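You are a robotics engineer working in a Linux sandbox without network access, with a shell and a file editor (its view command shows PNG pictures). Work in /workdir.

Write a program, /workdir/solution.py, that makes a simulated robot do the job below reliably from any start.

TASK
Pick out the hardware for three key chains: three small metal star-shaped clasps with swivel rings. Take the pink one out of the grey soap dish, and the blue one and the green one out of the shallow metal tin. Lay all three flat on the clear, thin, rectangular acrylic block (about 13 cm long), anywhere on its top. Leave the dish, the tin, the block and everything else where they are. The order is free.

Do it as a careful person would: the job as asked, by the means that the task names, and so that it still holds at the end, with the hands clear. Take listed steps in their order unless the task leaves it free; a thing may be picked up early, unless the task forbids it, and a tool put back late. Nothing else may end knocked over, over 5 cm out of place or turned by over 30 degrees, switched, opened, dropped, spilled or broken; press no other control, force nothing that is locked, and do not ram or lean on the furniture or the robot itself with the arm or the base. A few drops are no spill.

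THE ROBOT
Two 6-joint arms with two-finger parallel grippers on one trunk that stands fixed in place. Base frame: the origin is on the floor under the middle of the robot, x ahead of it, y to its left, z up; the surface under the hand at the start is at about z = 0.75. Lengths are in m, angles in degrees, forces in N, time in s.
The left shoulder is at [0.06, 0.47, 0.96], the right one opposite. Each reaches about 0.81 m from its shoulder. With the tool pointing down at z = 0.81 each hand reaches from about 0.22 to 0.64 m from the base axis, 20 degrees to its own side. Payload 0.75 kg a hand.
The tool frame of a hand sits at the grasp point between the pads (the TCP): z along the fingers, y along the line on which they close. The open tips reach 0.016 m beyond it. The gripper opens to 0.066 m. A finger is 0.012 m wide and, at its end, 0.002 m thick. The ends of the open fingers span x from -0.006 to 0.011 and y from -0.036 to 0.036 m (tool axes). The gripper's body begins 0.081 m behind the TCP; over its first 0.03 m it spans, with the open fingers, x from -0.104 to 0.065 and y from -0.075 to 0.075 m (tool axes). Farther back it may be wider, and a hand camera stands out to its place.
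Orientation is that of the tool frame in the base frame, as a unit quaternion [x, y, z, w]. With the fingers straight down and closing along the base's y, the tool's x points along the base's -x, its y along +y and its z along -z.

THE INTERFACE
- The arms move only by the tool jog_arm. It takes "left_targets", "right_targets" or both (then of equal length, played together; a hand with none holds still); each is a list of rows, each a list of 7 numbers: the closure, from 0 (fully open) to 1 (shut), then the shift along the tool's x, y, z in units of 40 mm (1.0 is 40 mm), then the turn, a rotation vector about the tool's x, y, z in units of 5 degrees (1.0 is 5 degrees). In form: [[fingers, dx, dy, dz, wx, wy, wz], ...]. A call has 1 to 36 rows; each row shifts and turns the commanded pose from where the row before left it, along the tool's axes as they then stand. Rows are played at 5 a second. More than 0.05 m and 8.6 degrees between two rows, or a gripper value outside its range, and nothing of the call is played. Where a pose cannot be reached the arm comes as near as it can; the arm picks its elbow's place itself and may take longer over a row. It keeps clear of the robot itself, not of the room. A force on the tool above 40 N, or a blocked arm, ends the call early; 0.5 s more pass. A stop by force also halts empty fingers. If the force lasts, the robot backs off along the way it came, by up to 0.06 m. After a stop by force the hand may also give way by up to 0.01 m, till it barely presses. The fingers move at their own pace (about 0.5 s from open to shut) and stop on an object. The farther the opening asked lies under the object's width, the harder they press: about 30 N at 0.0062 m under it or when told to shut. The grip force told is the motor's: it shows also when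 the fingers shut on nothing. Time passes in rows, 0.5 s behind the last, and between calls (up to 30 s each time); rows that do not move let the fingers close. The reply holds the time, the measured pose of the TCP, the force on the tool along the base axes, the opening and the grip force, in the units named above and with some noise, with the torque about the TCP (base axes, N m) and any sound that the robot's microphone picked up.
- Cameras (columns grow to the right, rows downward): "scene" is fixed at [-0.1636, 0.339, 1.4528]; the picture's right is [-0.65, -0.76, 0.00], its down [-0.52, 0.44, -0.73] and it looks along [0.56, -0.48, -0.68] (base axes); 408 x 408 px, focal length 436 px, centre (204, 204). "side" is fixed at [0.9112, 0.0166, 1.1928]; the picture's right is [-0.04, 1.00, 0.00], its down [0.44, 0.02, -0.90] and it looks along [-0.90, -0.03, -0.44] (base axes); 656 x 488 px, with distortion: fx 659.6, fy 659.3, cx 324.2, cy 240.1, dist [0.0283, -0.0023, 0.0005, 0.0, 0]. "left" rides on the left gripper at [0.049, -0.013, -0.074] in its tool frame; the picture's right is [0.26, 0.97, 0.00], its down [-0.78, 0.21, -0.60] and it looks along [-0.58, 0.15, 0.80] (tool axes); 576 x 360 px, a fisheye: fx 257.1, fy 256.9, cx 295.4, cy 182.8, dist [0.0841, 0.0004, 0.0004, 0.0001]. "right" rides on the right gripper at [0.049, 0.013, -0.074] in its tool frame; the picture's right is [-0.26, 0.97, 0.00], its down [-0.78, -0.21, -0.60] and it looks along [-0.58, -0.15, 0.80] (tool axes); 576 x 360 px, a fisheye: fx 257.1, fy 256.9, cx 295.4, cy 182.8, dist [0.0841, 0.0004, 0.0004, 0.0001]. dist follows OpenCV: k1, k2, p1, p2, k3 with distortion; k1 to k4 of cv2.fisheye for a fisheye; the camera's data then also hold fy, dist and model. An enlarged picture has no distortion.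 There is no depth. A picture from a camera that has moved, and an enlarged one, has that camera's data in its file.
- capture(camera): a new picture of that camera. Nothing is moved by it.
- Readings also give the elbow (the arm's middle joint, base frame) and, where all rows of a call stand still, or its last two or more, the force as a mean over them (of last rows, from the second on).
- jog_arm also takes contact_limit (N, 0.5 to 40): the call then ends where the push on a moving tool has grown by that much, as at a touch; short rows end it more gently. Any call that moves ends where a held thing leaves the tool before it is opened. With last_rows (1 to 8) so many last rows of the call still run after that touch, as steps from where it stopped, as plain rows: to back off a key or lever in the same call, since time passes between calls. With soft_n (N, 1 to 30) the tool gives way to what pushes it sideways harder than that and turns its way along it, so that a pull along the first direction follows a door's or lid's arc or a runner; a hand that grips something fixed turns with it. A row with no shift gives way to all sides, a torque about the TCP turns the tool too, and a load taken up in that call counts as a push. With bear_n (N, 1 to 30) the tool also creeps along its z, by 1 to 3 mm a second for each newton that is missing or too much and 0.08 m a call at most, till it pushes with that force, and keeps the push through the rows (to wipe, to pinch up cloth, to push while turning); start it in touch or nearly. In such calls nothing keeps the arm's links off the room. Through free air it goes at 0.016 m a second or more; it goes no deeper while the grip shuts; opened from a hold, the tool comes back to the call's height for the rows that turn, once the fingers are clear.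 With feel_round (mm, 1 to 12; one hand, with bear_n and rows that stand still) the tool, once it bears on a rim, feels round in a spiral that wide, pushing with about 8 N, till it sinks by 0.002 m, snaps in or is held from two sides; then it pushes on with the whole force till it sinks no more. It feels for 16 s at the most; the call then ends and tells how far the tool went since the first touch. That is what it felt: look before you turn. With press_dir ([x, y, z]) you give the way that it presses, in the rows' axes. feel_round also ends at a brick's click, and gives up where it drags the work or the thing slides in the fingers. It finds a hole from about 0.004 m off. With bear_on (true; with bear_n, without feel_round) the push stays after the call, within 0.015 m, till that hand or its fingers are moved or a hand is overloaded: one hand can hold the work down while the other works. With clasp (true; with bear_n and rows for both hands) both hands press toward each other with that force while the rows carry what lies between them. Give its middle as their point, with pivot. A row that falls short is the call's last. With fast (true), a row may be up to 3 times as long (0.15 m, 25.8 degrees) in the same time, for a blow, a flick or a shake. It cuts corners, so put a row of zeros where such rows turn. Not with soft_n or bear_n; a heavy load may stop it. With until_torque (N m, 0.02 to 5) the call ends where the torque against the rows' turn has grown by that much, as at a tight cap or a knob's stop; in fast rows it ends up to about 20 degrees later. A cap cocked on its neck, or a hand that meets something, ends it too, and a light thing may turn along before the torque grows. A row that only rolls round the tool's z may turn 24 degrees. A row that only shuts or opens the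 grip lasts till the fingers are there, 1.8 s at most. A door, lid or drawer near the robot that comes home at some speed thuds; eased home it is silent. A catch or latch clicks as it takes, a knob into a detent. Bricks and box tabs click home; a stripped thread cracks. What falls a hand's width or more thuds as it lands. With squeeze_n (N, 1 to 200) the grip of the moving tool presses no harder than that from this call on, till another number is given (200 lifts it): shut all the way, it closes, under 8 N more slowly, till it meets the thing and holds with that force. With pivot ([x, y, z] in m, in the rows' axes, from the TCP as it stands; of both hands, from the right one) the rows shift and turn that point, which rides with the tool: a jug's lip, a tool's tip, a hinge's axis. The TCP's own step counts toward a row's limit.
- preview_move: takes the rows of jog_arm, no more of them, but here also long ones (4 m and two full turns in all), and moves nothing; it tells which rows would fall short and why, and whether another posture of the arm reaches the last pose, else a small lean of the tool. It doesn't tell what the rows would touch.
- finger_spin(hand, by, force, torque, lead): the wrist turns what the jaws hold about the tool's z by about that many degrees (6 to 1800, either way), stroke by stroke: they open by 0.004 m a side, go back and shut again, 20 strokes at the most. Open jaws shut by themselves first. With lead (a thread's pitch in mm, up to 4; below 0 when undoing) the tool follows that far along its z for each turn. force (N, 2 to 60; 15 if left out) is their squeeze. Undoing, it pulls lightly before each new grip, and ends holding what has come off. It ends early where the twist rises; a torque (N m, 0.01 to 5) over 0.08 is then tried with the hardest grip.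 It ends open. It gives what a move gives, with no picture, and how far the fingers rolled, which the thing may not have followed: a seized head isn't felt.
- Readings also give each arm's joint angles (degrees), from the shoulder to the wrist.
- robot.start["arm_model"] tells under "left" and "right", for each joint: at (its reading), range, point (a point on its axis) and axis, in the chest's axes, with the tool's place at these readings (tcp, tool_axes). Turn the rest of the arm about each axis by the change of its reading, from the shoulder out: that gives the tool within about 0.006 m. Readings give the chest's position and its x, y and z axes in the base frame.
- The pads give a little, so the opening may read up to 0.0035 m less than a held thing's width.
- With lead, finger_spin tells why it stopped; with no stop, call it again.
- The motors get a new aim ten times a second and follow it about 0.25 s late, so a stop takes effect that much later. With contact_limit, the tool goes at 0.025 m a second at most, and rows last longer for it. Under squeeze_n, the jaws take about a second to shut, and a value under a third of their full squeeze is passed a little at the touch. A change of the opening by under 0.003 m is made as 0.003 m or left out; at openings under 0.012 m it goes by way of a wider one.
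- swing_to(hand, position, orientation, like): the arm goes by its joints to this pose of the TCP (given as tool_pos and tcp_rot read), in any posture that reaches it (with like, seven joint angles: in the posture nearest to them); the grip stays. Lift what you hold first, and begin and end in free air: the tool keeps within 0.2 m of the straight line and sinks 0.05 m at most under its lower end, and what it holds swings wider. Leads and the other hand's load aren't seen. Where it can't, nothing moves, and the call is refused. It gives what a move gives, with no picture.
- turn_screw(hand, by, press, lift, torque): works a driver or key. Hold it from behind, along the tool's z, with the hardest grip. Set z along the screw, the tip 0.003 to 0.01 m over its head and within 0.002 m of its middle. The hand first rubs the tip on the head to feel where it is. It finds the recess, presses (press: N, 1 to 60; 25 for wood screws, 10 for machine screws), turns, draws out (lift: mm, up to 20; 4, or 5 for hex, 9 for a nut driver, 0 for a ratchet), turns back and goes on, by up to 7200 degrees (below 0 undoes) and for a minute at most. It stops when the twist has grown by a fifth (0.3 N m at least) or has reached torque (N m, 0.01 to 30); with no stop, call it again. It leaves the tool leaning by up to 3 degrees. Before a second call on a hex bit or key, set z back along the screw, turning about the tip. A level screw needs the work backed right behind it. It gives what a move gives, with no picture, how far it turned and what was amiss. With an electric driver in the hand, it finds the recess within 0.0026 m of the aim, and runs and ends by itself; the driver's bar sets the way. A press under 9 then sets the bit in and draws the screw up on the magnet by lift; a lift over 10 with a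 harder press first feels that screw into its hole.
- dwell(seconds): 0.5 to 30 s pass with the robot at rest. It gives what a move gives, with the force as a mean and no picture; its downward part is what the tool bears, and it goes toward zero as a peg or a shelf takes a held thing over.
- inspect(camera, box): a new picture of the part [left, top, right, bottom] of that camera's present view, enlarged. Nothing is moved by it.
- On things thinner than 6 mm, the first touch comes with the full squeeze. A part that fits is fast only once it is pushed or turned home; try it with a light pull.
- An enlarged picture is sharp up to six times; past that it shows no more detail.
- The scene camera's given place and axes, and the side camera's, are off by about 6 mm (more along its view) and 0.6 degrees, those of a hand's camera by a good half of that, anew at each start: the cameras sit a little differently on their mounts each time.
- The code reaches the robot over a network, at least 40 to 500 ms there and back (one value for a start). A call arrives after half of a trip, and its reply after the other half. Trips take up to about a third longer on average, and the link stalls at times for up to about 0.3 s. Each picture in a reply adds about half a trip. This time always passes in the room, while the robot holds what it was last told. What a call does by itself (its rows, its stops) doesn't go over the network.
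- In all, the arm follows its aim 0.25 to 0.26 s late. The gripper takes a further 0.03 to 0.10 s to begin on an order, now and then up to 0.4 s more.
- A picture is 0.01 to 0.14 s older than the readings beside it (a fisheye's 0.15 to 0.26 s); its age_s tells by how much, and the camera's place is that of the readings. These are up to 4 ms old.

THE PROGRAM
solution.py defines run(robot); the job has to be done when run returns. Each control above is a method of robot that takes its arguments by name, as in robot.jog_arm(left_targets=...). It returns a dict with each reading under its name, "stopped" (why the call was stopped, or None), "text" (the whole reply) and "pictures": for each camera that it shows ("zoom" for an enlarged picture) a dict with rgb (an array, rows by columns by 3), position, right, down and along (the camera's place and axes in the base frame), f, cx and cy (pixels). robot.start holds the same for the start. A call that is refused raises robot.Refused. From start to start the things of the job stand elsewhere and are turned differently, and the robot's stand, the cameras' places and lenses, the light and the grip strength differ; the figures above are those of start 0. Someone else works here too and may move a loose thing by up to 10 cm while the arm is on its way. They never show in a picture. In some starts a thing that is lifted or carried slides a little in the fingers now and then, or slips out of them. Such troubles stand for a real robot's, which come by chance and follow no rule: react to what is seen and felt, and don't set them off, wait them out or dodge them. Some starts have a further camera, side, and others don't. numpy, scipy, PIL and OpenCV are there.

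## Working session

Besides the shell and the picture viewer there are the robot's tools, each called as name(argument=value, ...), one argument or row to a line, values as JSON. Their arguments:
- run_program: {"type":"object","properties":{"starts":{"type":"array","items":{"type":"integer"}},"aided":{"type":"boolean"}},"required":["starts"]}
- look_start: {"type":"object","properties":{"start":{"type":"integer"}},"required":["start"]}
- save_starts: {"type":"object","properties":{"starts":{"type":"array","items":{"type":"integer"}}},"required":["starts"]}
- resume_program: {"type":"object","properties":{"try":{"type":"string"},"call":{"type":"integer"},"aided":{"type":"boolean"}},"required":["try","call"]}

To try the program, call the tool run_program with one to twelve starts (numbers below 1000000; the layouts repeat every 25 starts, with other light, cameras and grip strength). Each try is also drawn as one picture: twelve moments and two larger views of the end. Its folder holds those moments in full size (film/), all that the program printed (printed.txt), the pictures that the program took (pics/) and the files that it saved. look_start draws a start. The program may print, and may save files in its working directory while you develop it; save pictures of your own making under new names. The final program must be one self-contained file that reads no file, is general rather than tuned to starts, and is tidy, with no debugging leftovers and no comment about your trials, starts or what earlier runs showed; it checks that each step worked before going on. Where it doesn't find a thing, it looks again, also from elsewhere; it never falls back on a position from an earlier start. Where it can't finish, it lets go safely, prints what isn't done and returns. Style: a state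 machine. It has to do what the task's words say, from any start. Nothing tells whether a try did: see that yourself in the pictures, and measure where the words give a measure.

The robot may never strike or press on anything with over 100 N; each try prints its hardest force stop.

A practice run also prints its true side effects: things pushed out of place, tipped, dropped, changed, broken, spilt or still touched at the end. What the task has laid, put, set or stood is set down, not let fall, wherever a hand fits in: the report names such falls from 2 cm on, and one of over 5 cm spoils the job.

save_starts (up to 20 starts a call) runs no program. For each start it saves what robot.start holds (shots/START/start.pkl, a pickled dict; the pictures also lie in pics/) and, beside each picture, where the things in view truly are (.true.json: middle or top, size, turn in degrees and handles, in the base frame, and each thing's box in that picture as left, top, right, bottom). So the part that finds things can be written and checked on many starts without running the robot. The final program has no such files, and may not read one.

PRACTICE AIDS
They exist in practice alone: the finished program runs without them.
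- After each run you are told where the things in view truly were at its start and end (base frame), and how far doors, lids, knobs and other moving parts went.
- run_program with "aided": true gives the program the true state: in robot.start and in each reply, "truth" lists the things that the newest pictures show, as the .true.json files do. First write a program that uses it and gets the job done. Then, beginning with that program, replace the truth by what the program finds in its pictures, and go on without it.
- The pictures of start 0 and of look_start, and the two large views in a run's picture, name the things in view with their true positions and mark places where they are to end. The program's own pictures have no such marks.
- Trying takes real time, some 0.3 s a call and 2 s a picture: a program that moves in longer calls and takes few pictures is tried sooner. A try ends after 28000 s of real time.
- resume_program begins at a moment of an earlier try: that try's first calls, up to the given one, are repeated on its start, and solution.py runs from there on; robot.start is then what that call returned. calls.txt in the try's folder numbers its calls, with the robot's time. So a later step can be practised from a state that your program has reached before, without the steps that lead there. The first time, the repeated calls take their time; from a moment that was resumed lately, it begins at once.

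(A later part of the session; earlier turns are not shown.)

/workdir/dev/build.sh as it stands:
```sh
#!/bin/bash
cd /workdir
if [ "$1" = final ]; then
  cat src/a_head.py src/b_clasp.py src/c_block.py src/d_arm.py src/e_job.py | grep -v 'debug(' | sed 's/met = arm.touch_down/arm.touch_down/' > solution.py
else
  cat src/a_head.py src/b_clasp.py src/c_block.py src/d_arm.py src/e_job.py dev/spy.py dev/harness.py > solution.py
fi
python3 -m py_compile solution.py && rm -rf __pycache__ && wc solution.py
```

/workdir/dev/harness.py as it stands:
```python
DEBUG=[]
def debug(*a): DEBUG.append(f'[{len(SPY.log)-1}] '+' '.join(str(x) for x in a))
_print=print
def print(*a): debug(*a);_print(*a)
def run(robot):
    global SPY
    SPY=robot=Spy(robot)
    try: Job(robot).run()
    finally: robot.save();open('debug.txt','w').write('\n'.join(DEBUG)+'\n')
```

```bash
cd /workdir; cat src/e_job.py
```

```text
# ---------------------------------------------------------------- planning

def body_overhang(yaw):
    """How far the gripper's body stands out from the fingers on the side away from the robot."""
    return max(0.104 * np.cos(yaw), 0.075 * abs(np.sin(yaw)) + 0.02 * abs(np.cos(yaw)), -0.065 * np.cos(yaw))


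def grip_yaws(arm, grip):
    """The hand's turns that close along a grip's axis, the one with the least overhang first."""
    yaws = [wrap(grip.yaw + quarter) for quarter in (np.pi / 2, -np.pi / 2)]
    return sorted((yaw for yaw in yaws if arm.wrist_allows(yaw, grip.pos)), key=np.cos)


def edge_margin(points):
    """How far points, given in the block's frame, keep inside its top."""
    return (BLOCK_HALF - np.abs(points[..., :2])).min((-1, -2))


def clearance(points, laid):
    """How far points, given in the block's frame, keep off the laid clasps; below zero within one."""
    middle, step = 250, 0.5 * MM
    taken = np.zeros((2 * middle + 1,) * 2, np.uint8)
    for colour, pose in laid.items():
        cv2.fillConvexPoly(taken, np.round(pose.apply(SHAPES[colour].hull)[:, :2] / step + middle).astype(np.int32), 1)
    distance = cv2.distanceTransform(1 - taken, cv2.DIST_L2, 5) - cv2.distanceTransform(taken, cv2.DIST_L2, 5)
    return sample(distance, points[..., :2] / step + middle).min(-1) * step


def plan_place(arm, shape, held, block, laid):
    """Where on the block to lay a held clasp: the fingers' place in the block's frame, and their turn.

    The small clasp goes across the middle, which leaves a side for each large one. The fingers stay
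    off the end toward the robot, which may jut over the table's edge and would tip, and the gripper's
    body is kept from the far side, where tall things stand.
    """
    half_gap = arm.width / 2 + RELEASE_GAP + 3 * MM
    fingers = flat([(x, y) for x in (-FINGER_HALF_WIDTH, 0, FINGER_HALF_WIDTH) for y in (-half_gap, half_gap)])
    spots = flat(np.mgrid[-56:56.1:1.5, -15:15.1:1.5].reshape(2, -1).T * MM)
    places = block.apply(spots)
    ahead = places[:, 0] - block.pos[0]
    wrist = arm.wrist_angle(tool_yaw(arm.tool.rot), arm.tool.pos)
    best_score, best = -np.inf, None
    for turn in np.arange(0, 360, 6) * DEG:
        hand, yaw = turned(turn) * FINGERS_DOWN, block.yaw + turn
        wires = spots[:, None] + hand.apply(held.apply(shape.wire[::8]))
        tips = spots[:, None] + hand.apply(fingers)
        margins = [edge_margin(wires) + 3 * MM, clearance(wires, laid), clearance(tips, laid) + 2 * MM, ahead + 37 * MM]
        if shape is SMALL:
            margins.append(19 * MM - np.abs(wires[..., 0] - 3 * MM * np.cos(block.yaw)).max(1))
        margin = np.min(margins, axis=0)
        scores = (margin - 0.85 * np.maximum(margin - 8 * MM, 0)
                  - 0.25 * np.maximum(ahead + body_overhang(yaw) - 0.09, 0)
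                  - 0.02 * np.linalg.norm(places - arm.shoulder, axis=1))
        index = scores.argmax()
        score = scores[index] - 0.0003 * abs(arm.wrist_angle(yaw, places[index]) - wrist)
        if score > best_score and arm.wrist_allows(yaw, places[index]):
            best_score, best = score, (spots[index], turn)
    return best


def lies_well(colour, pose, laid):
    """Whether a clasp, given in the block's frame, is well inside its top and on none of the others."""
    wire = pose.apply(SHAPES[colour].wire)
    crossed = any(SHAPES[name].covers(other.inv().apply(wire)).sum() > 6 for name, other in laid.items())
    return edge_margin(pose.pos[None]) > 7 * MM and edge_margin(wire) > -4 * MM and not crossed


# ---------------------------------------------------------------- the job

class Job:
    """The state machine: each state does one step, checks it and returns the next state."""

    def __init__(self, robot):
        self.robot = robot
        self.left, self.right = Arm(robot, "left"), Arm(robot, "right")
        self.arm = self.left        # the arm at work; the other one is parked
        self.colour = ORDER[0]      # the clasp being worked on
        self.tries = dict.fromkeys(ORDER, 0)
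        self.clasps = {}            # colour: where it was last seen
        self.laid = {}              # colour: its pose in the block's frame, for those seen to lie well
        self.block = None           # pose of the middle of the block's top
        self.block_rechecked = False
        self.attempts = []          # each grip that was begun, and where the clasp then lay
        self.grasp = None           # the grip chosen
        self.repeats = 0            # how often it was tried at this place before
        self.held = None            # pose of the held clasp relative to the fingers' ends
        self.origin = None          # pose of the fingers' ends where they took it
        self.place = None           # and where they are to lay it

    def run(self):
        last_resorts = {self.back_off: self.put_back, self.put_back: self.finish, self.finish: self.report}
        state = self.set_up
        while state:
            try:
                state = state()
            except (Trouble, self.robot.Refused) as trouble:
                print(f"{state.__name__}, {self.colour} clasp: {trouble}")
                state = last_resorts.get(state, self.back_off)

    @property
    def shape(self):
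        return SHAPES[self.colour]

    # ---- moves

    def rise(self):
        ends = self.arm.ends
        if ends.pos[2] < TRAVEL_Z - 0.03:
            self.arm.move(self.arm.target(np.r_[ends.pos[:2], TRAVEL_Z], tool_yaw(ends.rot)))

    def park(self, arm):
        arm.opening = FULL_OPENING
        arm.move(arm.target(np.array([0.3, 0.38 * arm.outward, TRAVEL_Z]), 0), hold=2)

    def use_arm_for(self, pos):
        arm = min((self.left, self.right), key=lambda arm: np.linalg.norm(pos - arm.shoulder))
        if arm is not self.arm:
            self.rise()
            self.park(self.arm)
            self.arm = arm

    def convey(self, spot, yaw):
        """Bring the held clasp over a spot, keeping it low; the first steps are short, as the arm bobs then."""
        arm, begin = self.arm, self.arm.ends.pos
        goal = np.r_[spot[:2], max(self.origin.pos[2], TABLE_Z + 3 * MM) + CARRY_HEIGHT]
        if begin[2] > goal[2] + 0.03:
            arm.move(arm.target(np.r_[goal[:2], begin[2]], yaw))
            arm.move(arm.target(goal, yaw))
            return
        if begin[2] < goal[2] - 4 * MM:
            arm.settle(Pose(arm.ends.rot, np.r_[begin[:2], goal[2]]), 8 * MM)
        wrists = arm.wrist_angle(tool_yaw(arm.tool.rot), begin), arm.wrist_angle(yaw, goal)
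        for share in np.linspace(0, 1, int(np.linalg.norm(goal - begin) / 0.028) + 2)[1:] ** 1.6:
            pos = np.r_[(begin + share * (goal - begin))[:2], goal[2]]
            arm.nudge(arm.target(pos, bearing(pos - arm.shoulder) + np.interp(share, [0, 1], wrists)))
            self.check_hold()

    def let_go(self):
        """Open the fingers a little and draw them up; what they held is noted as lying there."""
        arm = self.arm
        self.clasps[self.colour], self.held = arm.ends * self.held, None
        arm.grip(arm.width + 2 * RELEASE_GAP)
        ends = arm.ends
        if ends.pos[2] < TABLE_Z + 0.022:
            arm.lift_off()
            arm.nudge(Pose(ends.rot, ends.pos + 0.03 * UP))

    def holds(self):
        return self.held is not None and self.arm.width > LEAST_HOLD

    def check_hold(self):
        if not self.holds():
            raise Trouble("the clasp is not in the fingers")

    # ---- looks

    def survey(self, spot, reach, yaw):
        """Look down on a spot from a height that clears everything on the table."""
        self.rise()
        if not self.held:
            self.arm.opening = FULL_OPENING
        pos = np.r_[(spot - 0.02 * heading(yaw))[:2], TRAVEL_Z]
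        outward = pos - self.arm.shoulder
        pos -= np.clip(np.linalg.norm(outward) - 0.52, 0, 0.06) * heading(bearing(outward))
        self.arm.move(self.arm.target(pos, yaw), hold=2)
        return self.arm.look(spot, reach)

    def see_clasp(self, reach):
        """Renew the clasp's pose from a close look."""
        last = self.clasps[self.colour]
        pose, likeness = find_clasp(self.arm.look(last.pos, reach + Shape.HALF), self.colour, last.pos, reach, last)
        if likeness < GOOD_LIKENESS:
            raise Trouble("the clasp is not where it was")
        self.clasps[self.colour] = lying(pose.pos, pose.yaw, pose.face_down)
        return self.clasps[self.colour]

    def see_held(self, view):
        """Renew the clasp's pose in the fingers, where it may have turned or slid."""
        expected = self.arm.ends * self.held
        pose, likeness = find_clasp(view, self.colour, expected.pos, 0.012, expected)
        debug('  held', self.arm.width, round(likeness, 2), mm((self.arm.ends.inv() * pose * self.grasp.pose).pos), np.round((self.arm.ends.inv() * pose).rot.apply(UP)[:2] / DEG), round(wrap(2*(self.arm.ends.inv() * pose * self.grasp.pose).yaw+np.pi)/2/DEG))
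        if likeness > GOOD_LIKENESS:
            self.held = self.arm.ends.inv() * pose

    def see_block_closely(self, view):
        """Renew the block's pose from its edges beside the fingers and the clasps on it. Tells whether it shows."""
        block, sides = match_block(view, self.block, 0.02, np.arange(-8, 9) * DEG, pull=0.3)
        shifts = []
        for colour, pose in self.laid.items():
            seen, likeness = find_clasp(view, colour, (block * pose).pos, 0.015, block * pose)
            if likeness > 0.8:
                shifts.append((seen.pos - (block * pose).pos) * [1, 1, 0])
        debug('  hover', np.round(sides), mm(block.pos - self.block.pos)[:2], round(wrap(block.yaw - self.block.yaw) / DEG), [mm(s[:2]).tolist() for s in shifts])
        if sides.sum() < 90:
            return False
        self.block = Pose(block.rot, block.pos + np.mean(shifts or [np.zeros(3)], axis=0))
        return True

    def see_block(self, spot, yaw):
        """Look for the block about a spot, and then from right over it. Tells whether it was found."""
        for _ in range(3):
            view = self.survey(spot, 0.17, yaw)
            block, sides = match_block(view, lying(spot, 0), 0.12, np.arange(-90, 90, 3) * DEG)
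            debug('  wide', mm(block.pos), round(block.yaw / DEG), np.round(sides))
            if not shows_whole_block(sides):
                return False
            offset, spot = np.linalg.norm(block.pos - spot), block.pos
            if offset < 0.04:
                break
        view = self.arm.look(spot, 0.085)
        block, sides = match_block(view, block, 0.01, np.arange(-4, 5) * DEG)
        if shows_whole_block(sides):
            self.block = block
            self.see_laid(view)
        return self.block is block

    def see_laid(self, view):
        """Find which clasps lie well on the block; the one handled last would be on top of the others."""
        self.laid, height = {}, self.block.pos[2] + WIRE_RADIUS
        for colour in sorted(ORDER, key=lambda colour: colour == self.colour):
            if self.held and colour == self.colour:
                continue
            pose, likeness = find_clasp(view, colour, np.r_[self.block.pos[:2], height], 0.075)
            if likeness > GOOD_LIKENESS:
                self.clasps[colour] = onto_plane(view, pose, height)
                pose = self.block.inv() * self.clasps[colour]
                debug('  laid', colour, round(likeness, 2), mm(pose.pos[:2]), 'edge', mm(edge_margin(pose.apply(SHAPES[colour].wire))), 'clear', mm(min(clearance(pose.apply(SHAPES[colour].wire), self.laid), .1)))
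                if lies_well(colour, pose, self.laid):
                    self.laid[colour] = pose

    def survey_block(self):
        """Find the block, and the clasps on it: first where it was last seen, then along the table."""
        lookouts = sorted(LOOKOUTS, key=lambda lookout: abs(lookout[0][1]))
        for spot, yaw in ([(self.block.pos, 0.0)] if self.block else []) + lookouts:
            spot = np.r_[spot[:2], TABLE_Z + BLOCK_HEIGHT]
            if self.arm.lean_needed(spot) < 30 * DEG and self.see_block(spot, yaw):
                return
        raise Trouble("the block was not found")

    def pick_grip(self, view):
        """Choose the grip with the most room for the fingers, shunning those that were tried at this place."""
        clasp, grips = self.clasps[self.colour], self.shape.grips
        tried = [grip for grip, pos in self.attempts if np.linalg.norm((pos - clasp.pos)[:2]) < 0.015]
        costs = [crowding(view, self.shape, clasp, grip) + 0.2 * (grip is not grips[0]) + 0.5 * tried.count(grip)
                 for grip in grips]
        self.grasp = grips[np.argmin(costs)]
        self.repeats = tried.count(self.grasp)
        debug('pick', self.colour, mm(clasp.pos[:2]), round(clasp.yaw / DEG), 'down' * int(clasp.face_down), np.round(costs, 2), '->', grips.index(self.grasp))

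    def sight(self):
        """Come down over the clasp through several views, which give its place and the arm's skew."""
        arm, clasp = self.arm, self.clasps[self.colour]
        yaws = grip_yaws(arm, clasp * self.grasp.pose)
        yaw = yaws[self.repeats % len(yaws)]
        self.rise()
        arm.opening = self.grasp.width + 2 * GRIP_GAP
        arm.move(arm.target(np.r_[clasp.pos[:2], TRAVEL_Z], yaw))
        sightings = []
        for sideways, height in ((0, 0.11), (0.035, 0.075), (-0.035, 0.075), (0, 0.055), (0, 0.03)):
            arm.move(arm.target(clasp.pos + sideways * heading(yaw + np.pi / 2) + height * UP, yaw), hold=2)
            clasp = self.see_clasp(0.025 if sightings else 0.055)
            sightings.append((arm.reading, arm.camera.inv().apply(clasp.pos)))
        from_tool = arm.tool.inv() * clasp
        place = arm.calibrate_skew(sightings)
        self.clasps[self.colour] = lying(place, (arm.tool * from_tool).yaw, clasp.face_down)

    def grip_target(self, height):
        """The hand's pose above the clasp, by the half turn nearer to the present one."""
        grip, yaw = self.clasps[self.colour] * self.grasp.pose, tool_yaw(self.arm.tool.rot)
        return self.arm.target(grip.pos + height * UP, yaw + wrap(2 * (grip.yaw + np.pi / 2 - yaw)) / 2)

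    # ---- states

    def set_up(self):
        """Part the arms and calibrate each camera on its fingers, against a bright background."""
        for arm in (self.left, self.right):
            self.park(arm)
        for arm in (self.left, self.right):
            for yaw in np.array([0, 20, -20, 40, -40, 60]) * DEG * arm.outward:
                arm.move(arm.target(arm.ends.pos, yaw), hold=2)
                arm.calibrate_fingers()
                if arm.finger_contrast > 0.6:
                    break
            debug('fingers', arm.side, mm(arm.finger_shift), round(float(arm.finger_contrast), 2), round(yaw / DEG))
        return self.choose

    def choose(self):
        waiting = [colour for colour in ORDER if colour not in self.laid and self.tries[colour] < MAX_TRIES]
        if not waiting:
            return self.finish
        self.colour = waiting[0]
        self.tries[self.colour] += 1
        return self.search

    def search(self):
        """Find the clasp: first where it was last seen, then along the table."""
        last = self.clasps.get(self.colour)
        for spot, yaw in ([(last.pos, 0.0)] if last else []) + LOOKOUTS:
            spot = np.r_[spot[:2], TABLE_Z + 8 * MM]
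            self.use_arm_for(spot)
            view = self.survey(spot, 0.15, yaw)
            pose, likeness = find_clasp(view, self.colour, spot, 0.125)
            if likeness < .85 and likeness > .5: debug('  search', self.colour, spot, round(likeness, 2), mm(pose.pos))
            if likeness > GOOD_LIKENESS:
                self.clasps[self.colour] = onto_plane(view, pose, spot[2])
                self.pick_grip(view)
                self.use_arm_for(pose.pos)
                if not self.arm.skew_known:
                    self.sight()
                return self.find_block
        raise Trouble("the clasp was not found")

    def find_block(self):
        self.survey_block()
        self.block_rechecked = self.holds()
        if self.held:
            return self.carry
        return self.choose if self.colour in self.laid else self.grip

    def grip(self):
        """Set the fingers down on both sides of the star and close them."""
        arm = self.arm
        self.attempts.append((self.grasp, self.clasps[self.colour].pos))
        self.sight()
        for tolerance in np.array([1.5, 2, 2.5, 3]) * MM:
            arm.settle(self.grip_target(0.013), 1.5 * MM)
            self.see_clasp(0.012)
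            met = arm.touch_down(self.grip_target(-WIRE_RADIUS), 1.5 * MM)
            clasp = arm.ends.inv() * self.see_clasp(0.012)
            across, along, depth = (clasp * self.grasp.pose).pos
            debug('grip', self.colour, 'skew', dg(arm.skew), 'yaw', round(tool_yaw(arm.tool.rot) / DEG), 'miss', mm([across, along, depth]), met)
            if depth > 2 * MM:
                raise Trouble("something keeps the fingers from coming down")
            if abs(across) < tolerance and abs(along) < GRIP_GAP:
                self.held, self.origin = clasp, arm.ends
                arm.grip(0)
                self.check_hold()
                return self.lift
            arm.lift_off()
        raise Trouble("the fingers did not come down beside the star")

    def lift(self):
        arm = self.arm
        arm.lift_off()
        self.check_hold()
        self.see_held(arm.look(arm.ends.pos, 0.045))
        return self.carry

    def carry(self):
        """Carry the clasp to a free place over the block, and correct that place by a look from there."""
        arm = self.arm
        spot, turn = plan_place(arm, self.shape, self.held, self.block, self.laid)
        self.place = arm.target(self.block.apply(spot), self.block.yaw + turn)
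        self.convey(self.place.pos, self.block.yaw + turn)
        for _ in range(3):
            arm.settle(Pose(self.place.rot, self.place.pos + 0.02 * UP), 3 * MM)
            self.check_hold()
            view = arm.look((self.block.pos + arm.ends.pos) / 2, 0.075)
            if not self.see_block_closely(view):
                break
            before = self.held
            self.see_held(view)
            spot = spot + (turned(turn) * FINGERS_DOWN).apply(before.pos - self.held.pos) * [1, 1, 0]
            shift = np.linalg.norm(self.block.apply(spot) - self.place.pos)
            self.place = arm.target(self.block.apply(spot), self.block.yaw + turn)
            debug('  place', mm((Pose(turned(turn) * FINGERS_DOWN, spot) * self.held).pos[:2]), 'yaw', round(wrap(self.block.yaw + turn) / DEG), 'lean', round(arm.lean_needed(self.place.pos) / DEG), 'shift', mm(shift))
            if shift < 5 * MM:
                return self.lay
        return self.lay if self.block_rechecked else self.find_block

    def lay(self):
        """Set the clasp down, let go and leave it."""
        if not self.arm.touch_down(self.place, 0.012):
            raise Trouble("there was nothing to lay the clasp on")
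        self.check_hold()
        self.let_go()
        return self.check

    def check(self):
        self.survey_block()
        return self.choose

    def back_off(self):
        """After trouble, get clear of the table and go on with what is left to do."""
        if self.held and not self.holds():
            self.let_go()
        elif self.arm.ends.pos[2] < TABLE_Z + 0.03:
            self.arm.lift_off()
        if not self.held:
            return self.choose
        self.tries[self.colour] += 1
        return self.carry if self.tries[self.colour] < MAX_TRIES else self.put_back

    def put_back(self):
        """Set a clasp that cannot be laid on the block down where it was taken."""
        if self.held:
            self.convey(self.origin.pos, tool_yaw(self.origin.rot))
            self.arm.touch_down(self.origin, 0.012)
            self.let_go()
        return self.choose

    def finish(self):
        if self.held:
            self.arm.touch_down(Pose(self.arm.ends.rot, np.r_[self.arm.ends.pos[:2], TABLE_Z]), 0.012)
            self.let_go()
        self.rise()
        self.park(self.arm)
        return self.report

    def report(self):
        missing = [colour for colour in ORDER if colour not in self.laid]
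        print("Not on the block: " + ", ".join(missing) if missing else "All three clasps lie on the block.")


def run(robot):
    Job(robot).run()
```

```bash
cd /workdir; dev/build.sh; ls runs | tail -20; cat dev/trace.py dev/show.py
```

```text
 1072  5955 50967 solution.py
004_start0
004_start3
005_start10
005_start3
005_start5
006_start0
006_start3
007_start0
008_start0
008_start10
009_start2
009_start28
009_start36
009_start5
009_start8
010_start1
010_start2
010_start36
010_start7
010_start8
import pickle,sys,numpy as np
L=pickle.load(open(sys.argv[1]+'/log.pkl','rb'));lo=int(sys.argv[2]) if len(sys.argv)>2 else 0;hi=int(sys.argv[3]) if len(sys.argv)>3 else 9999
seen={}
for i,(n,kw,r) in enumerate(L):
    ch=[]
    for t in r.get('truth',[]) or []:
        if t['name'] in('star key clasp','small baking tin','soap dish','acrylic block','paper rinse cup'):
            v=(tuple(t.get('centre',t.get('top'))),t.get('yaw'),t.get('tilt'))
            if v not in seen.setdefault(t['name'],set()): seen[t['name']].add(v);ch.append(f"{t['name'].split()[-1]}{v}")
    if not lo<=i<=hi: continue
    if n=='jog_arm':
        h='left' if 'left_targets' in kw else 'right';rows=np.array(kw[h+'_targets'])
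        if len(sys.argv)>2: print(i,h[0],len(rows),np.round(rows[:,1:4].sum(0)*40,1),np.round(np.array(r[h+'_tool_pos'])*1000,1),r[h+'_wrist_force'],r[h+'_width'],r['stopped'] or '',*ch)
        elif ch: print(i,n,*ch)
    elif ch or len(sys.argv)>2: print(i,n,kw.get('camera',kw.get('tag','')),*ch)
import pickle,sys,numpy as np,cv2
def sheet(ims,cols,w,out='dev/a.png'):
    T=[]
    for im,lab in ims:
        s=w/max(im.shape[:2]);t=np.zeros((w,w,3),np.uint8);r=cv2.resize(im,None,fx=s,fy=s,interpolation=cv2.INTER_AREA if s<1 else cv2.INTER_CUBIC)[:w,:w];t[:r.shape[0],:r.shape[1]]=r[...,::-1]
        cv2.putText(t,str(lab),(3,14),0,.5,(0,255,255));T.append(t)
    T+=[np.zeros_like(T[0])]*(-len(T)%cols)
    cv2.imwrite(out,np.vstack([np.hstack(T[i:i+cols]) for i in range(0,len(T),cols)]))
if __name__=='__main__':
    L=pickle.load(open(sys.argv[1]+'/log.pkl','rb'))
    P=[i for i,(n,kw,r) in enumerate(L) if n in('inspect','capture')]
    idx=[int(a) for a in sys.argv[4:]] or P
    sheet([(list(L[i][2]['pictures'].values())[0]['rgb'],i) for i in idx],int(sys.argv[2]),int(sys.argv[3]))
    print(P)
```

run_program(
  starts=[7,0,5,10,3,4],
  aided=true,
)

```text
start 7: the program ran to its end; ended at 298 s after 230 calls; force stops 0; side effects: none; picture: runs/011_start7/film.png
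truly, at the start (base frame, m): star key clasp middle [0.288, -0.169, 0.761], turned -95.0 degrees; acrylic block top [0.257, -0.009, 0.759], turned -72.0 degrees; star key clasp middle [0.321, 0.196, 0.756], turned -90.0 degrees; star key clasp middle [0.32, 0.246, 0.756], turned -90.0 degrees; thick paintbrush middle [0.431, 0.017, 0.845], turned 124.0 degrees; medium paintbrush middle [0.437, 0.032, 0.832], turned 127.0 degrees; bottle cap middle [0.512, 0.146, 0.841], turned -43.0 degrees; thin paintbrush middle [0.435, 0.043, 0.826], turned 154.0 degrees; green swivel ring middle [0.333, 0.223, 0.756], turned to 0.0 degrees (shut 0.0, open 360.0); green clasp gate middle [0.313, 0.237, 0.756], turned to -0.0 degrees (shut 0.0, open 28.0); blue swivel ring middle [0.327, 0.208, 0.756], turned to -0.0 degrees (shut 0.0, open 360.0); paper cup middle [0.502, 0.218, 0.806], turned -90.0 degrees; acrylic block middle [0.257, -0.009, 0.754], turned -72.0 degrees; blue clasp gate middle [0.315, 0.201, 0.756], turned to -0.0 degrees (shut 0.0, open 28.0); small baking tin middle [0.32, 0.22, 0.757], turned -90.0 degrees; paper rinse cup middle [0.419, 0.041, 0.806], turned -90.0 degrees
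truly, at the end (base frame, m): star key clasp middle [0.262, -0.041, 0.761], turned -64.0 degrees; acrylic block top [0.255, -0.012, 0.759], turned -70.0 degrees; star key clasp middle [0.249, -0.012, 0.761], turned -127.0 degrees; star key clasp middle [0.236, 0.028, 0.761], turned -53.0 degrees; unpainted bear middle [0.271, 0.46, 0.754], turned -75.0 degrees; unpainted heart middle [0.334, 0.5, 0.754], turned -80.0 degrees; unpainted bear middle [0.251, 0.53, 0.754], turned -110.0 degrees; small baking tin middle [0.324, 0.221, 0.757], turned -90.0 degrees; unpainted heart middle [0.349, 0.566, 0.754], turned -125.0 degrees; silicone clay shaper middle [0.46, 0.505, 0.753], turned 7.0 degrees; soap dish middle [0.289, -0.169, 0.762], turned 0.0 degrees; varnish brush middle [0.49, 0.46, 0.754], turned -10.0 degrees; ink pad lid middle [0.518, -0.34, 0.763], turned to -0.0 degrees (shut 0.0, open 170.0); paper cup middle [0.502, 0.218, 0.806], turned -90.0 degrees; ink pad middle [0.52, -0.34, 0.755], turned -82.0 degrees; kraft backing card middle [0.5, -0.49, 0.75], turned -85.0 degrees
truly, parts that move: green swivel ring turns from 0 (shut) to 360 (open) degrees: 0 at the start, 0 to 0 on the way, 0 at the end; green clasp gate turns from 0 (shut) to 28 (open) degrees: -0 at the start, -0 to -0 on the way, -0 at the end; blue swivel ring turns from 0 (shut) to 360 (open) degrees: -0 at the start, -0 to -0 on the way, 0 at the end; blue clasp gate turns from 0 (shut) to 28 (open) degrees: -0 at the start, -0 to 2.9 on the way, -0 at the end; pink swivel ring turns from 0 (shut) to 360 (open) degrees: 2.8 at the start, 2.8 to 2.8 on the way, 2.8 at the end; pink clasp gate turns from 0 (shut) to 28 (open) degrees: -0 at the start, -0 to -0 on the way, -0 at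 the end; pliers handle turns from 0 (shut) to 34 (open) degrees: -0 at the start, -0 to -0 on the way, -0 at the end; case snap tab turns from 0 (shut) to 25 (open) degrees: -0 at the start, -0 to -0 on the way, -0 at the end
grip, green clasp: the clasp is not where it was
All three clasps lie on the block.

start 0: the program ran to its end; ended at 280 s after 218 calls; force stops 0; side effects: none; picture: runs/011_start0/film.png
truly, at the start (base frame, m): star key clasp middle [0.338, -0.219, 0.761], turned -95.0 degrees; acrylic block top [0.301, -0.06, 0.759], turned -87.0 degrees; star key clasp middle [0.371, 0.146, 0.756], turned -90.0 degrees; star key clasp middle [0.37, 0.196, 0.756], turned -90.0 degrees; green clasp gate middle [0.363, 0.187, 0.756], turned to -0.0 degrees (shut 0.0, open 28.0); green swivel ring middle [0.383, 0.173, 0.756], turned to 0.0 degrees (shut 0.0, open 360.0); blue swivel ring middle [0.377, 0.158, 0.756], turned to -0.0 degrees (shut 0.0, open 360.0); small baking tin middle [0.37, 0.17, 0.757], turned -90.0 degrees; blue clasp gate middle [0.365, 0.151, 0.756], turned to -0.0 degrees (shut 0.0, open 28.0); bottle cap middle [0.562, 0.096, 0.841], turned -43.0 degrees; paper cup middle [0.552, 0.168, 0.806], turned -90.0 degrees; thick paintbrush middle [0.481, -0.033, 0.845], turned 124.0 degrees; soap dish middle [0.34, -0.22, 0.762], turned 0.0 degrees; pink swivel ring middle [0.348, -0.242, 0.761], turned to 2.8 degrees (shut 0.0, open 360.0); thin paintbrush middle [0.485, -0.007, 0.826], turned 154.0 degrees; medium paintbrush middle [0.487, -0.018, 0.832], turned 127.0 degrees
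truly, at the end (base frame, m): star key clasp middle [0.297, -0.096, 0.761], turned 26.0 degrees; acrylic block top [0.3, -0.054, 0.759], turned -86.0 degrees; star key clasp middle [0.295, -0.058, 0.761], turned -138.0 degrees; star key clasp middle [0.294, -0.015, 0.761], turned -109.0 degrees; unpainted bear middle [0.321, 0.41, 0.754], turned -75.0 degrees; unpainted bear middle [0.301, 0.48, 0.754], turned -110.0 degrees; unpainted heart middle [0.384, 0.45, 0.754], turned -80.0 degrees; soap dish middle [0.337, -0.219, 0.762], turned 0.0 degrees; unpainted heart middle [0.399, 0.515, 0.754], turned -125.0 degrees; acrylic clay roller middle [0.36, 0.593, 0.762], turned -87.0 degrees; silicone clay shaper middle [0.51, 0.455, 0.753], turned 7.0 degrees; small baking tin middle [0.364, 0.171, 0.757], turned -90.0 degrees; varnish brush middle [0.54, 0.41, 0.754], turned -10.0 degrees; ink pad lid middle [0.568, -0.39, 0.763], turned to -0.0 degrees (shut 0.0, open 170.0); clay cat charm middle [0.41, -0.14, 0.757], turned -90.0 degrees; ink pad middle [0.57, -0.39, 0.755], turned -82.0 degrees
truly, parts that move: green clasp gate turns from 0 (shut) to 28 (open) degrees: -0 at the start, -0 to -0 on the way, -0 at the end; green swivel ring turns from 0 (shut) to 360 (open) degrees: 0 at the start, -0.1 to 0 on the way, -0.1 at the end; blue swivel ring turns from 0 (shut) to 360 (open) degrees: -0 at the start, -0 to 0.1 on the way, 0.1 at the end; blue clasp gate turns from 0 (shut) to 28 (open) degrees: -0 at the start, -0 to 3.5 on the way, -0 at the end; pink swivel ring turns from 0 (shut) to 360 (open) degrees: 2.8 at the start, 2.7 to 2.8 on the way, 2.7 at the end; pliers handle turns from 0 (shut) to 34 (open) degrees: -0 at the start, -0 to -0 on the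 way, -0 at the end; case snap tab turns from 0 (shut) to 25 (open) degrees: -0 at the start, -0 to -0 on the way, -0 at the end; yellow swivel ring turns from -100 (shut) to 100 (open) degrees: -0 at the start, -0 to -0 on the way, -0 at the end
All three clasps lie on the block.

start 5: the program ran to its end; ended at 295 s after 216 calls; force stops 0; side effects: none; picture: runs/011_start5/film.png
truly, at the start (base frame, m): star key clasp middle [0.288, -0.169, 0.761], turned -95.0 degrees; acrylic block top [0.238, -0.034, 0.759], turned 92.0 degrees; star key clasp middle [0.321, 0.196, 0.756], turned -90.0 degrees; star key clasp middle [0.32, 0.246, 0.756], turned -90.0 degrees; bottle cap middle [0.512, 0.146, 0.841], turned -43.0 degrees; paper cup middle [0.502, 0.218, 0.806], turned -90.0 degrees; green swivel ring middle [0.333, 0.223, 0.756], turned to 0.0 degrees (shut 0.0, open 360.0); green clasp gate middle [0.313, 0.237, 0.756], turned to -0.0 degrees (shut 0.0, open 28.0); blue swivel ring middle [0.327, 0.208, 0.756], turned to -0.0 degrees (shut 0.0, open 360.0); small baking tin middle [0.32, 0.22, 0.757], turned -90.0 degrees; blue clasp gate middle [0.315, 0.201, 0.756], turned to -0.0 degrees (shut 0.0, open 28.0); paint bottle middle [0.512, 0.146, 0.796], turned -43.0 degrees; thick paintbrush middle [0.431, 0.017, 0.845], turned 124.0 degrees; thin paintbrush middle [0.435, 0.044, 0.826], turned 154.0 degrees; jewellery pliers middle [0.471, 0.124, 0.754], turned -90.0 degrees; crumpled tissue middle [0.443, 0.111, 0.757]
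truly, at the end (base frame, m): star key clasp middle [0.234, -0.067, 0.761], turned -71.0 degrees; acrylic block top [0.241, -0.036, 0.759], turned 92.0 degrees; star key clasp middle [0.235, -0.037, 0.761], turned -142.0 degrees; star key clasp middle [0.235, 0.008, 0.761], turned -78.0 degrees; unpainted bear middle [0.271, 0.46, 0.754], turned -75.0 degrees; unpainted heart middle [0.334, 0.5, 0.754], turned -80.0 degrees; unpainted bear middle [0.251, 0.53, 0.754], turned -110.0 degrees; small baking tin middle [0.331, 0.214, 0.757], turned -90.0 degrees; unpainted heart middle [0.349, 0.566, 0.754], turned -125.0 degrees; soap dish middle [0.289, -0.167, 0.762], turned 0.0 degrees; silicone clay shaper middle [0.46, 0.505, 0.753], turned 7.0 degrees; ink pad lid middle [0.518, -0.34, 0.763], turned to -0.0 degrees (shut 0.0, open 170.0); varnish brush middle [0.49, 0.46, 0.754], turned -10.0 degrees; paper cup middle [0.502, 0.218, 0.806], turned -90.0 degrees; ink pad middle [0.52, -0.34, 0.755], turned -82.0 degrees; kraft backing card middle [0.5, -0.49, 0.75], turned -85.0 degrees
truly, parts that move: green swivel ring turns from 0 (shut) to 360 (open) degrees: 0 at the start, 0 to 0.1 on the way, 0.1 at the end; green clasp gate turns from 0 (shut) to 28 (open) degrees: -0 at the start, -0 to -0 on the way, -0 at the end; blue swivel ring turns from 0 (shut) to 360 (open) degrees: -0 at the start, -0 to -0 on the way, -0 at the end; blue clasp gate turns from 0 (shut) to 28 (open) degrees: -0 at the start, -0 to 3 on the way, -0 at the end; pink swivel ring turns from 0 (shut) to 360 (open) degrees: 2.8 at the start, 2.8 to 2.8 on the way, 2.8 at the end; pliers handle turns from 0 (shut) to 34 (open) degrees: -0 at the start, -0 to -0 on the way, -0 at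 the end; case snap tab turns from 0 (shut) to 25 (open) degrees: -0 at the start, -0 to -0 on the way, -0 at the end; yellow swivel ring turns from -100 (shut) to 100 (open) degrees: -0 at the start, -0 to -0 on the way, -0 at the end
All three clasps lie on the block.

start 10: the program ran to its end; ended at 292 s after 223 calls; force stops 0; side effects: none; picture: runs/011_start10/film.png
truly, at the start (base frame, m): star key clasp middle [0.338, -0.219, 0.761], turned -95.0 degrees; acrylic block top [0.303, -0.079, 0.759], turned 93.0 degrees; star key clasp middle [0.371, 0.146, 0.756], turned -90.0 degrees; star key clasp middle [0.37, 0.196, 0.756], turned -90.0 degrees; green swivel ring middle [0.383, 0.173, 0.756], turned to 0.0 degrees (shut 0.0, open 360.0); blue swivel ring middle [0.377, 0.158, 0.756], turned to -0.0 degrees (shut 0.0, open 360.0); blue clasp gate middle [0.365, 0.151, 0.756], turned to -0.0 degrees (shut 0.0, open 28.0); green clasp gate middle [0.363, 0.187, 0.756], turned to -0.0 degrees (shut 0.0, open 28.0); small baking tin middle [0.37, 0.17, 0.757], turned -90.0 degrees; bottle cap middle [0.562, 0.096, 0.841], turned -43.0 degrees; paper cup middle [0.552, 0.168, 0.806], turned -90.0 degrees; thin paintbrush middle [0.485, -0.006, 0.826], turned 154.0 degrees; medium paintbrush middle [0.487, -0.017, 0.832], turned 127.0 degrees; thick paintbrush middle [0.481, -0.033, 0.845], turned 124.0 degrees; paper rinse cup middle [0.469, -0.008, 0.806], turned -90.0 degrees; crumpled tissue middle [0.493, 0.061, 0.757]
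truly, at the end (base frame, m): star key clasp middle [0.301, -0.106, 0.761], turned -73.0 degrees; acrylic block top [0.303, -0.078, 0.759], turned 93.0 degrees; star key clasp middle [0.297, -0.079, 0.761], turned -148.0 degrees; star key clasp middle [0.296, -0.035, 0.761], turned -79.0 degrees; unpainted bear middle [0.321, 0.41, 0.754], turned -75.0 degrees; unpainted bear middle [0.301, 0.48, 0.754], turned -110.0 degrees; unpainted heart middle [0.384, 0.45, 0.754], turned -80.0 degrees; soap dish middle [0.339, -0.219, 0.762], turned 0.0 degrees; unpainted heart middle [0.399, 0.516, 0.754], turned -125.0 degrees; acrylic clay roller middle [0.36, 0.593, 0.762], turned -87.0 degrees; small baking tin middle [0.379, 0.168, 0.757], turned -90.0 degrees; silicone clay shaper middle [0.51, 0.455, 0.753], turned 7.0 degrees; varnish brush middle [0.54, 0.41, 0.754], turned -10.0 degrees; pink swivel ring middle [0.319, -0.125, 0.761], turned to 2.4 degrees (shut 0.0, open 360.0); ink pad lid middle [0.568, -0.39, 0.763], turned to -0.0 degrees (shut 0.0, open 170.0); clay cat charm middle [0.41, -0.14, 0.757], turned -90.0 degrees
truly, parts that move: green swivel ring turns from 0 (shut) to 360 (open) degrees: 0 at the start, -0.1 to 0 on the way, -0.1 at the end; blue swivel ring turns from 0 (shut) to 360 (open) degrees: -0 at the start, -0 to 0.3 on the way, 0.3 at the end; blue clasp gate turns from 0 (shut) to 28 (open) degrees: -0 at the start, -0 to 3.6 on the way, -0 at the end; green clasp gate turns from 0 (shut) to 28 (open) degrees: -0 at the start, -0 to -0 on the way, -0 at the end; pink swivel ring turns from 0 (shut) to 360 (open) degrees: 2.8 at the start, 2.4 to 2.8 on the way, 2.4 at the end; pink clasp gate turns from 0 (shut) to 28 (open) degrees: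 -0 at the start, -0 to -0 on the way, -0 at the end; pliers handle turns from 0 (shut) to 34 (open) degrees: -0 at the start, -0 to -0 on the way, -0 at the end; yellow swivel ring turns from -100 (shut) to 100 (open) degrees: -0 at the start, -0 to -0 on the way, -0 at the end
All three clasps lie on the block.

start 3: the program ran to its end; ended at 295 s after 240 calls; force stops 0; side effects: none; picture: runs/011_start3/film.png
truly, at the start (base frame, m): star key clasp middle [0.338, -0.219, 0.761], turned -95.0 degrees; acrylic block top [0.29, -0.023, 0.759], turned 56.0 degrees; star key clasp middle [0.371, 0.146, 0.756], turned -90.0 degrees; star key clasp middle [0.37, 0.196, 0.756], turned -90.0 degrees; green swivel ring middle [0.383, 0.173, 0.756], turned to 0.0 degrees (shut 0.0, open 360.0); blue swivel ring middle [0.377, 0.158, 0.756], turned to -0.0 degrees (shut 0.0, open 360.0); green clasp gate middle [0.363, 0.187, 0.756], turned to -0.0 degrees (shut 0.0, open 28.0); blue clasp gate middle [0.365, 0.151, 0.756], turned to -0.0 degrees (shut 0.0, open 28.0); small baking tin middle [0.37, 0.17, 0.757], turned -90.0 degrees; thick paintbrush middle [0.481, -0.033, 0.845], turned 124.0 degrees; bottle cap middle [0.562, 0.096, 0.841], turned -43.0 degrees; paper cup middle [0.552, 0.168, 0.806], turned -90.0 degrees; medium paintbrush middle [0.487, -0.018, 0.832], turned 127.0 degrees; thin paintbrush middle [0.485, -0.007, 0.826], turned 154.0 degrees; paper rinse cup middle [0.469, -0.009, 0.806], turned -90.0 degrees; bear key charm middle [0.396, -0.067, 0.754], turned -90.0 degrees
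truly, at the end (base frame, m): star key clasp middle [0.266, -0.05, 0.761], turned -6.0 degrees; acrylic block top [0.291, -0.017, 0.759], turned 57.0 degrees; star key clasp middle [0.285, -0.016, 0.761], turned -174.0 degrees; star key clasp middle [0.311, 0.02, 0.761], turned -110.0 degrees; unpainted bear middle [0.321, 0.41, 0.754], turned -75.0 degrees; unpainted bear middle [0.301, 0.48, 0.754], turned -110.0 degrees; unpainted heart middle [0.384, 0.45, 0.754], turned -80.0 degrees; soap dish middle [0.341, -0.219, 0.762], turned 0.0 degrees; unpainted heart middle [0.399, 0.515, 0.754], turned -125.0 degrees; acrylic clay roller middle [0.36, 0.593, 0.762], turned -87.0 degrees; silicone clay shaper middle [0.51, 0.455, 0.753], turned 7.0 degrees; small baking tin middle [0.376, 0.165, 0.757], turned -90.0 degrees; varnish brush middle [0.54, 0.41, 0.754], turned -10.0 degrees; clay cat charm middle [0.41, -0.14, 0.757], turned -90.0 degrees; ink pad lid middle [0.568, -0.39, 0.763], turned to -0.0 degrees (shut 0.0, open 170.0); charm clasp middle [0.407, -0.137, 0.752], turned to 0.0 degrees (shut 0.0, open 360.0)
truly, parts that move: green swivel ring turns from 0 (shut) to 360 (open) degrees: 0 at the start, 0 to 0 on the way, 0 at the end; blue swivel ring turns from 0 (shut) to 360 (open) degrees: -0 at the start, -0 to 0.1 on the way, 0.1 at the end; green clasp gate turns from 0 (shut) to 28 (open) degrees: -0 at the start, -0 to -0 on the way, -0 at the end; blue clasp gate turns from 0 (shut) to 28 (open) degrees: -0 at the start, -0 to 2.9 on the way, -0 at the end; yellow swivel ring turns from -100 (shut) to 100 (open) degrees: -0 at the start, -0 to -0 on the way, -0 at the end; case snap tab turns from 0 (shut) to 25 (open) degrees: -0 at the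 start, -0 to -0 on the way, -0 at the end; pink swivel ring turns from 0 (shut) to 360 (open) degrees: 2.8 at the start, 2.8 to 2.8 on the way, 2.8 at the end; pink clasp gate turns from 0 (shut) to 28 (open) degrees: -0 at the start, -0 to -0 on the way, -0 at the end
All three clasps lie on the block.

start 4: the program ran to its end; ended at 337 s after 277 calls; force stops 0; side effects: none; picture: runs/011_start4/film.png
truly, at the start (base frame, m): star key clasp middle [0.338, -0.219, 0.761], turned -95.0 degrees; acrylic block top [0.296, -0.032, 0.759], turned 54.0 degrees; star key clasp middle [0.371, 0.146, 0.756], turned -90.0 degrees; star key clasp middle [0.37, 0.196, 0.756], turned -90.0 degrees; thick paintbrush middle [0.481, -0.033, 0.845], turned 124.0 degrees; medium paintbrush middle [0.487, -0.018, 0.832], turned 127.0 degrees; thin paintbrush middle [0.485, -0.007, 0.826], turned 154.0 degrees; clay cat charm middle [0.41, -0.14, 0.757], turned -90.0 degrees; pink clasp gate middle [0.33, -0.226, 0.762], turned to -0.0 degrees (shut 0.0, open 28.0); yellow swivel ring middle [0.405, -0.117, 0.752], turned to -0.0 degrees (shut -100.0, open 100.0); green clasp gate middle [0.363, 0.187, 0.756], turned to -0.0 degrees (shut 0.0, open 28.0); bear key charm middle [0.396, -0.067, 0.754], turned -90.0 degrees; soap dish middle [0.34, -0.22, 0.762], turned 0.0 degrees; paper rinse cup middle [0.469, -0.009, 0.806], turned -90.0 degrees; green swivel ring middle [0.383, 0.173, 0.756], turned to 0.0 degrees (shut 0.0, open 360.0); acrylic block middle [0.296, -0.032, 0.754], turned 54.0 degrees
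truly, at the end (base frame, m): star key clasp middle [0.277, -0.072, 0.761], turned 25.0 degrees; acrylic block top [0.297, -0.031, 0.759], turned 55.0 degrees; star key clasp middle [0.296, -0.029, 0.761], turned -178.0 degrees; star key clasp middle [0.323, 0.004, 0.761], turned -112.0 degrees; unpainted bear middle [0.321, 0.41, 0.754], turned -75.0 degrees; unpainted bear middle [0.301, 0.48, 0.754], turned -110.0 degrees; unpainted heart middle [0.384, 0.45, 0.754], turned -80.0 degrees; soap dish middle [0.34, -0.219, 0.762], turned 0.0 degrees; unpainted heart middle [0.399, 0.515, 0.754], turned -125.0 degrees; acrylic clay roller middle [0.36, 0.593, 0.762], turned -87.0 degrees; silicone clay shaper middle [0.51, 0.455, 0.753], turned 7.0 degrees; small baking tin middle [0.365, 0.17, 0.757], turned -90.0 degrees; varnish brush middle [0.54, 0.41, 0.754], turned -10.0 degrees; clay cat charm middle [0.41, -0.14, 0.757], turned -90.0 degrees; ink pad lid middle [0.568, -0.39, 0.763], turned to -0.0 degrees (shut 0.0, open 170.0); charm clasp middle [0.407, -0.137, 0.752], turned to 0.0 degrees (shut 0.0, open 360.0)
truly, parts that move: pink clasp gate turns from 0 (shut) to 28 (open) degrees: -0 at the start, -0 to -0 on the way, -0 at the end; yellow swivel ring turns from -100 (shut) to 100 (open) degrees: -0 at the start, -0 to -0 on the way, -0 at the end; green clasp gate turns from 0 (shut) to 28 (open) degrees: -0 at the start, -0 to -0 on the way, -0 at the end; green swivel ring turns from 0 (shut) to 360 (open) degrees: 0 at the start, 0 to 0 on the way, 0 at the end; pink swivel ring turns from 0 (shut) to 360 (open) degrees: 2.8 at the start, 2.8 to 2.8 on the way, 2.8 at the end; blue swivel ring turns from 0 (shut) to 360 (open) degrees: -0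 at the start, -0 to -0 on the way, 0 at the end; blue clasp gate turns from 0 (shut) to 28 (open) degrees: -0 at the start, -0 to 3.2 on the way, -0 at the end; pliers handle turns from 0 (shut) to 34 (open) degrees: -0 at the start, -0 to -0 on the way, -0 at the end
carry, pink clasp: the right arm was stopped: stopped in row 3 (right hand): the held thing left the tool; the commanded pose is now the measured one
All three clasps lie on the block.
```

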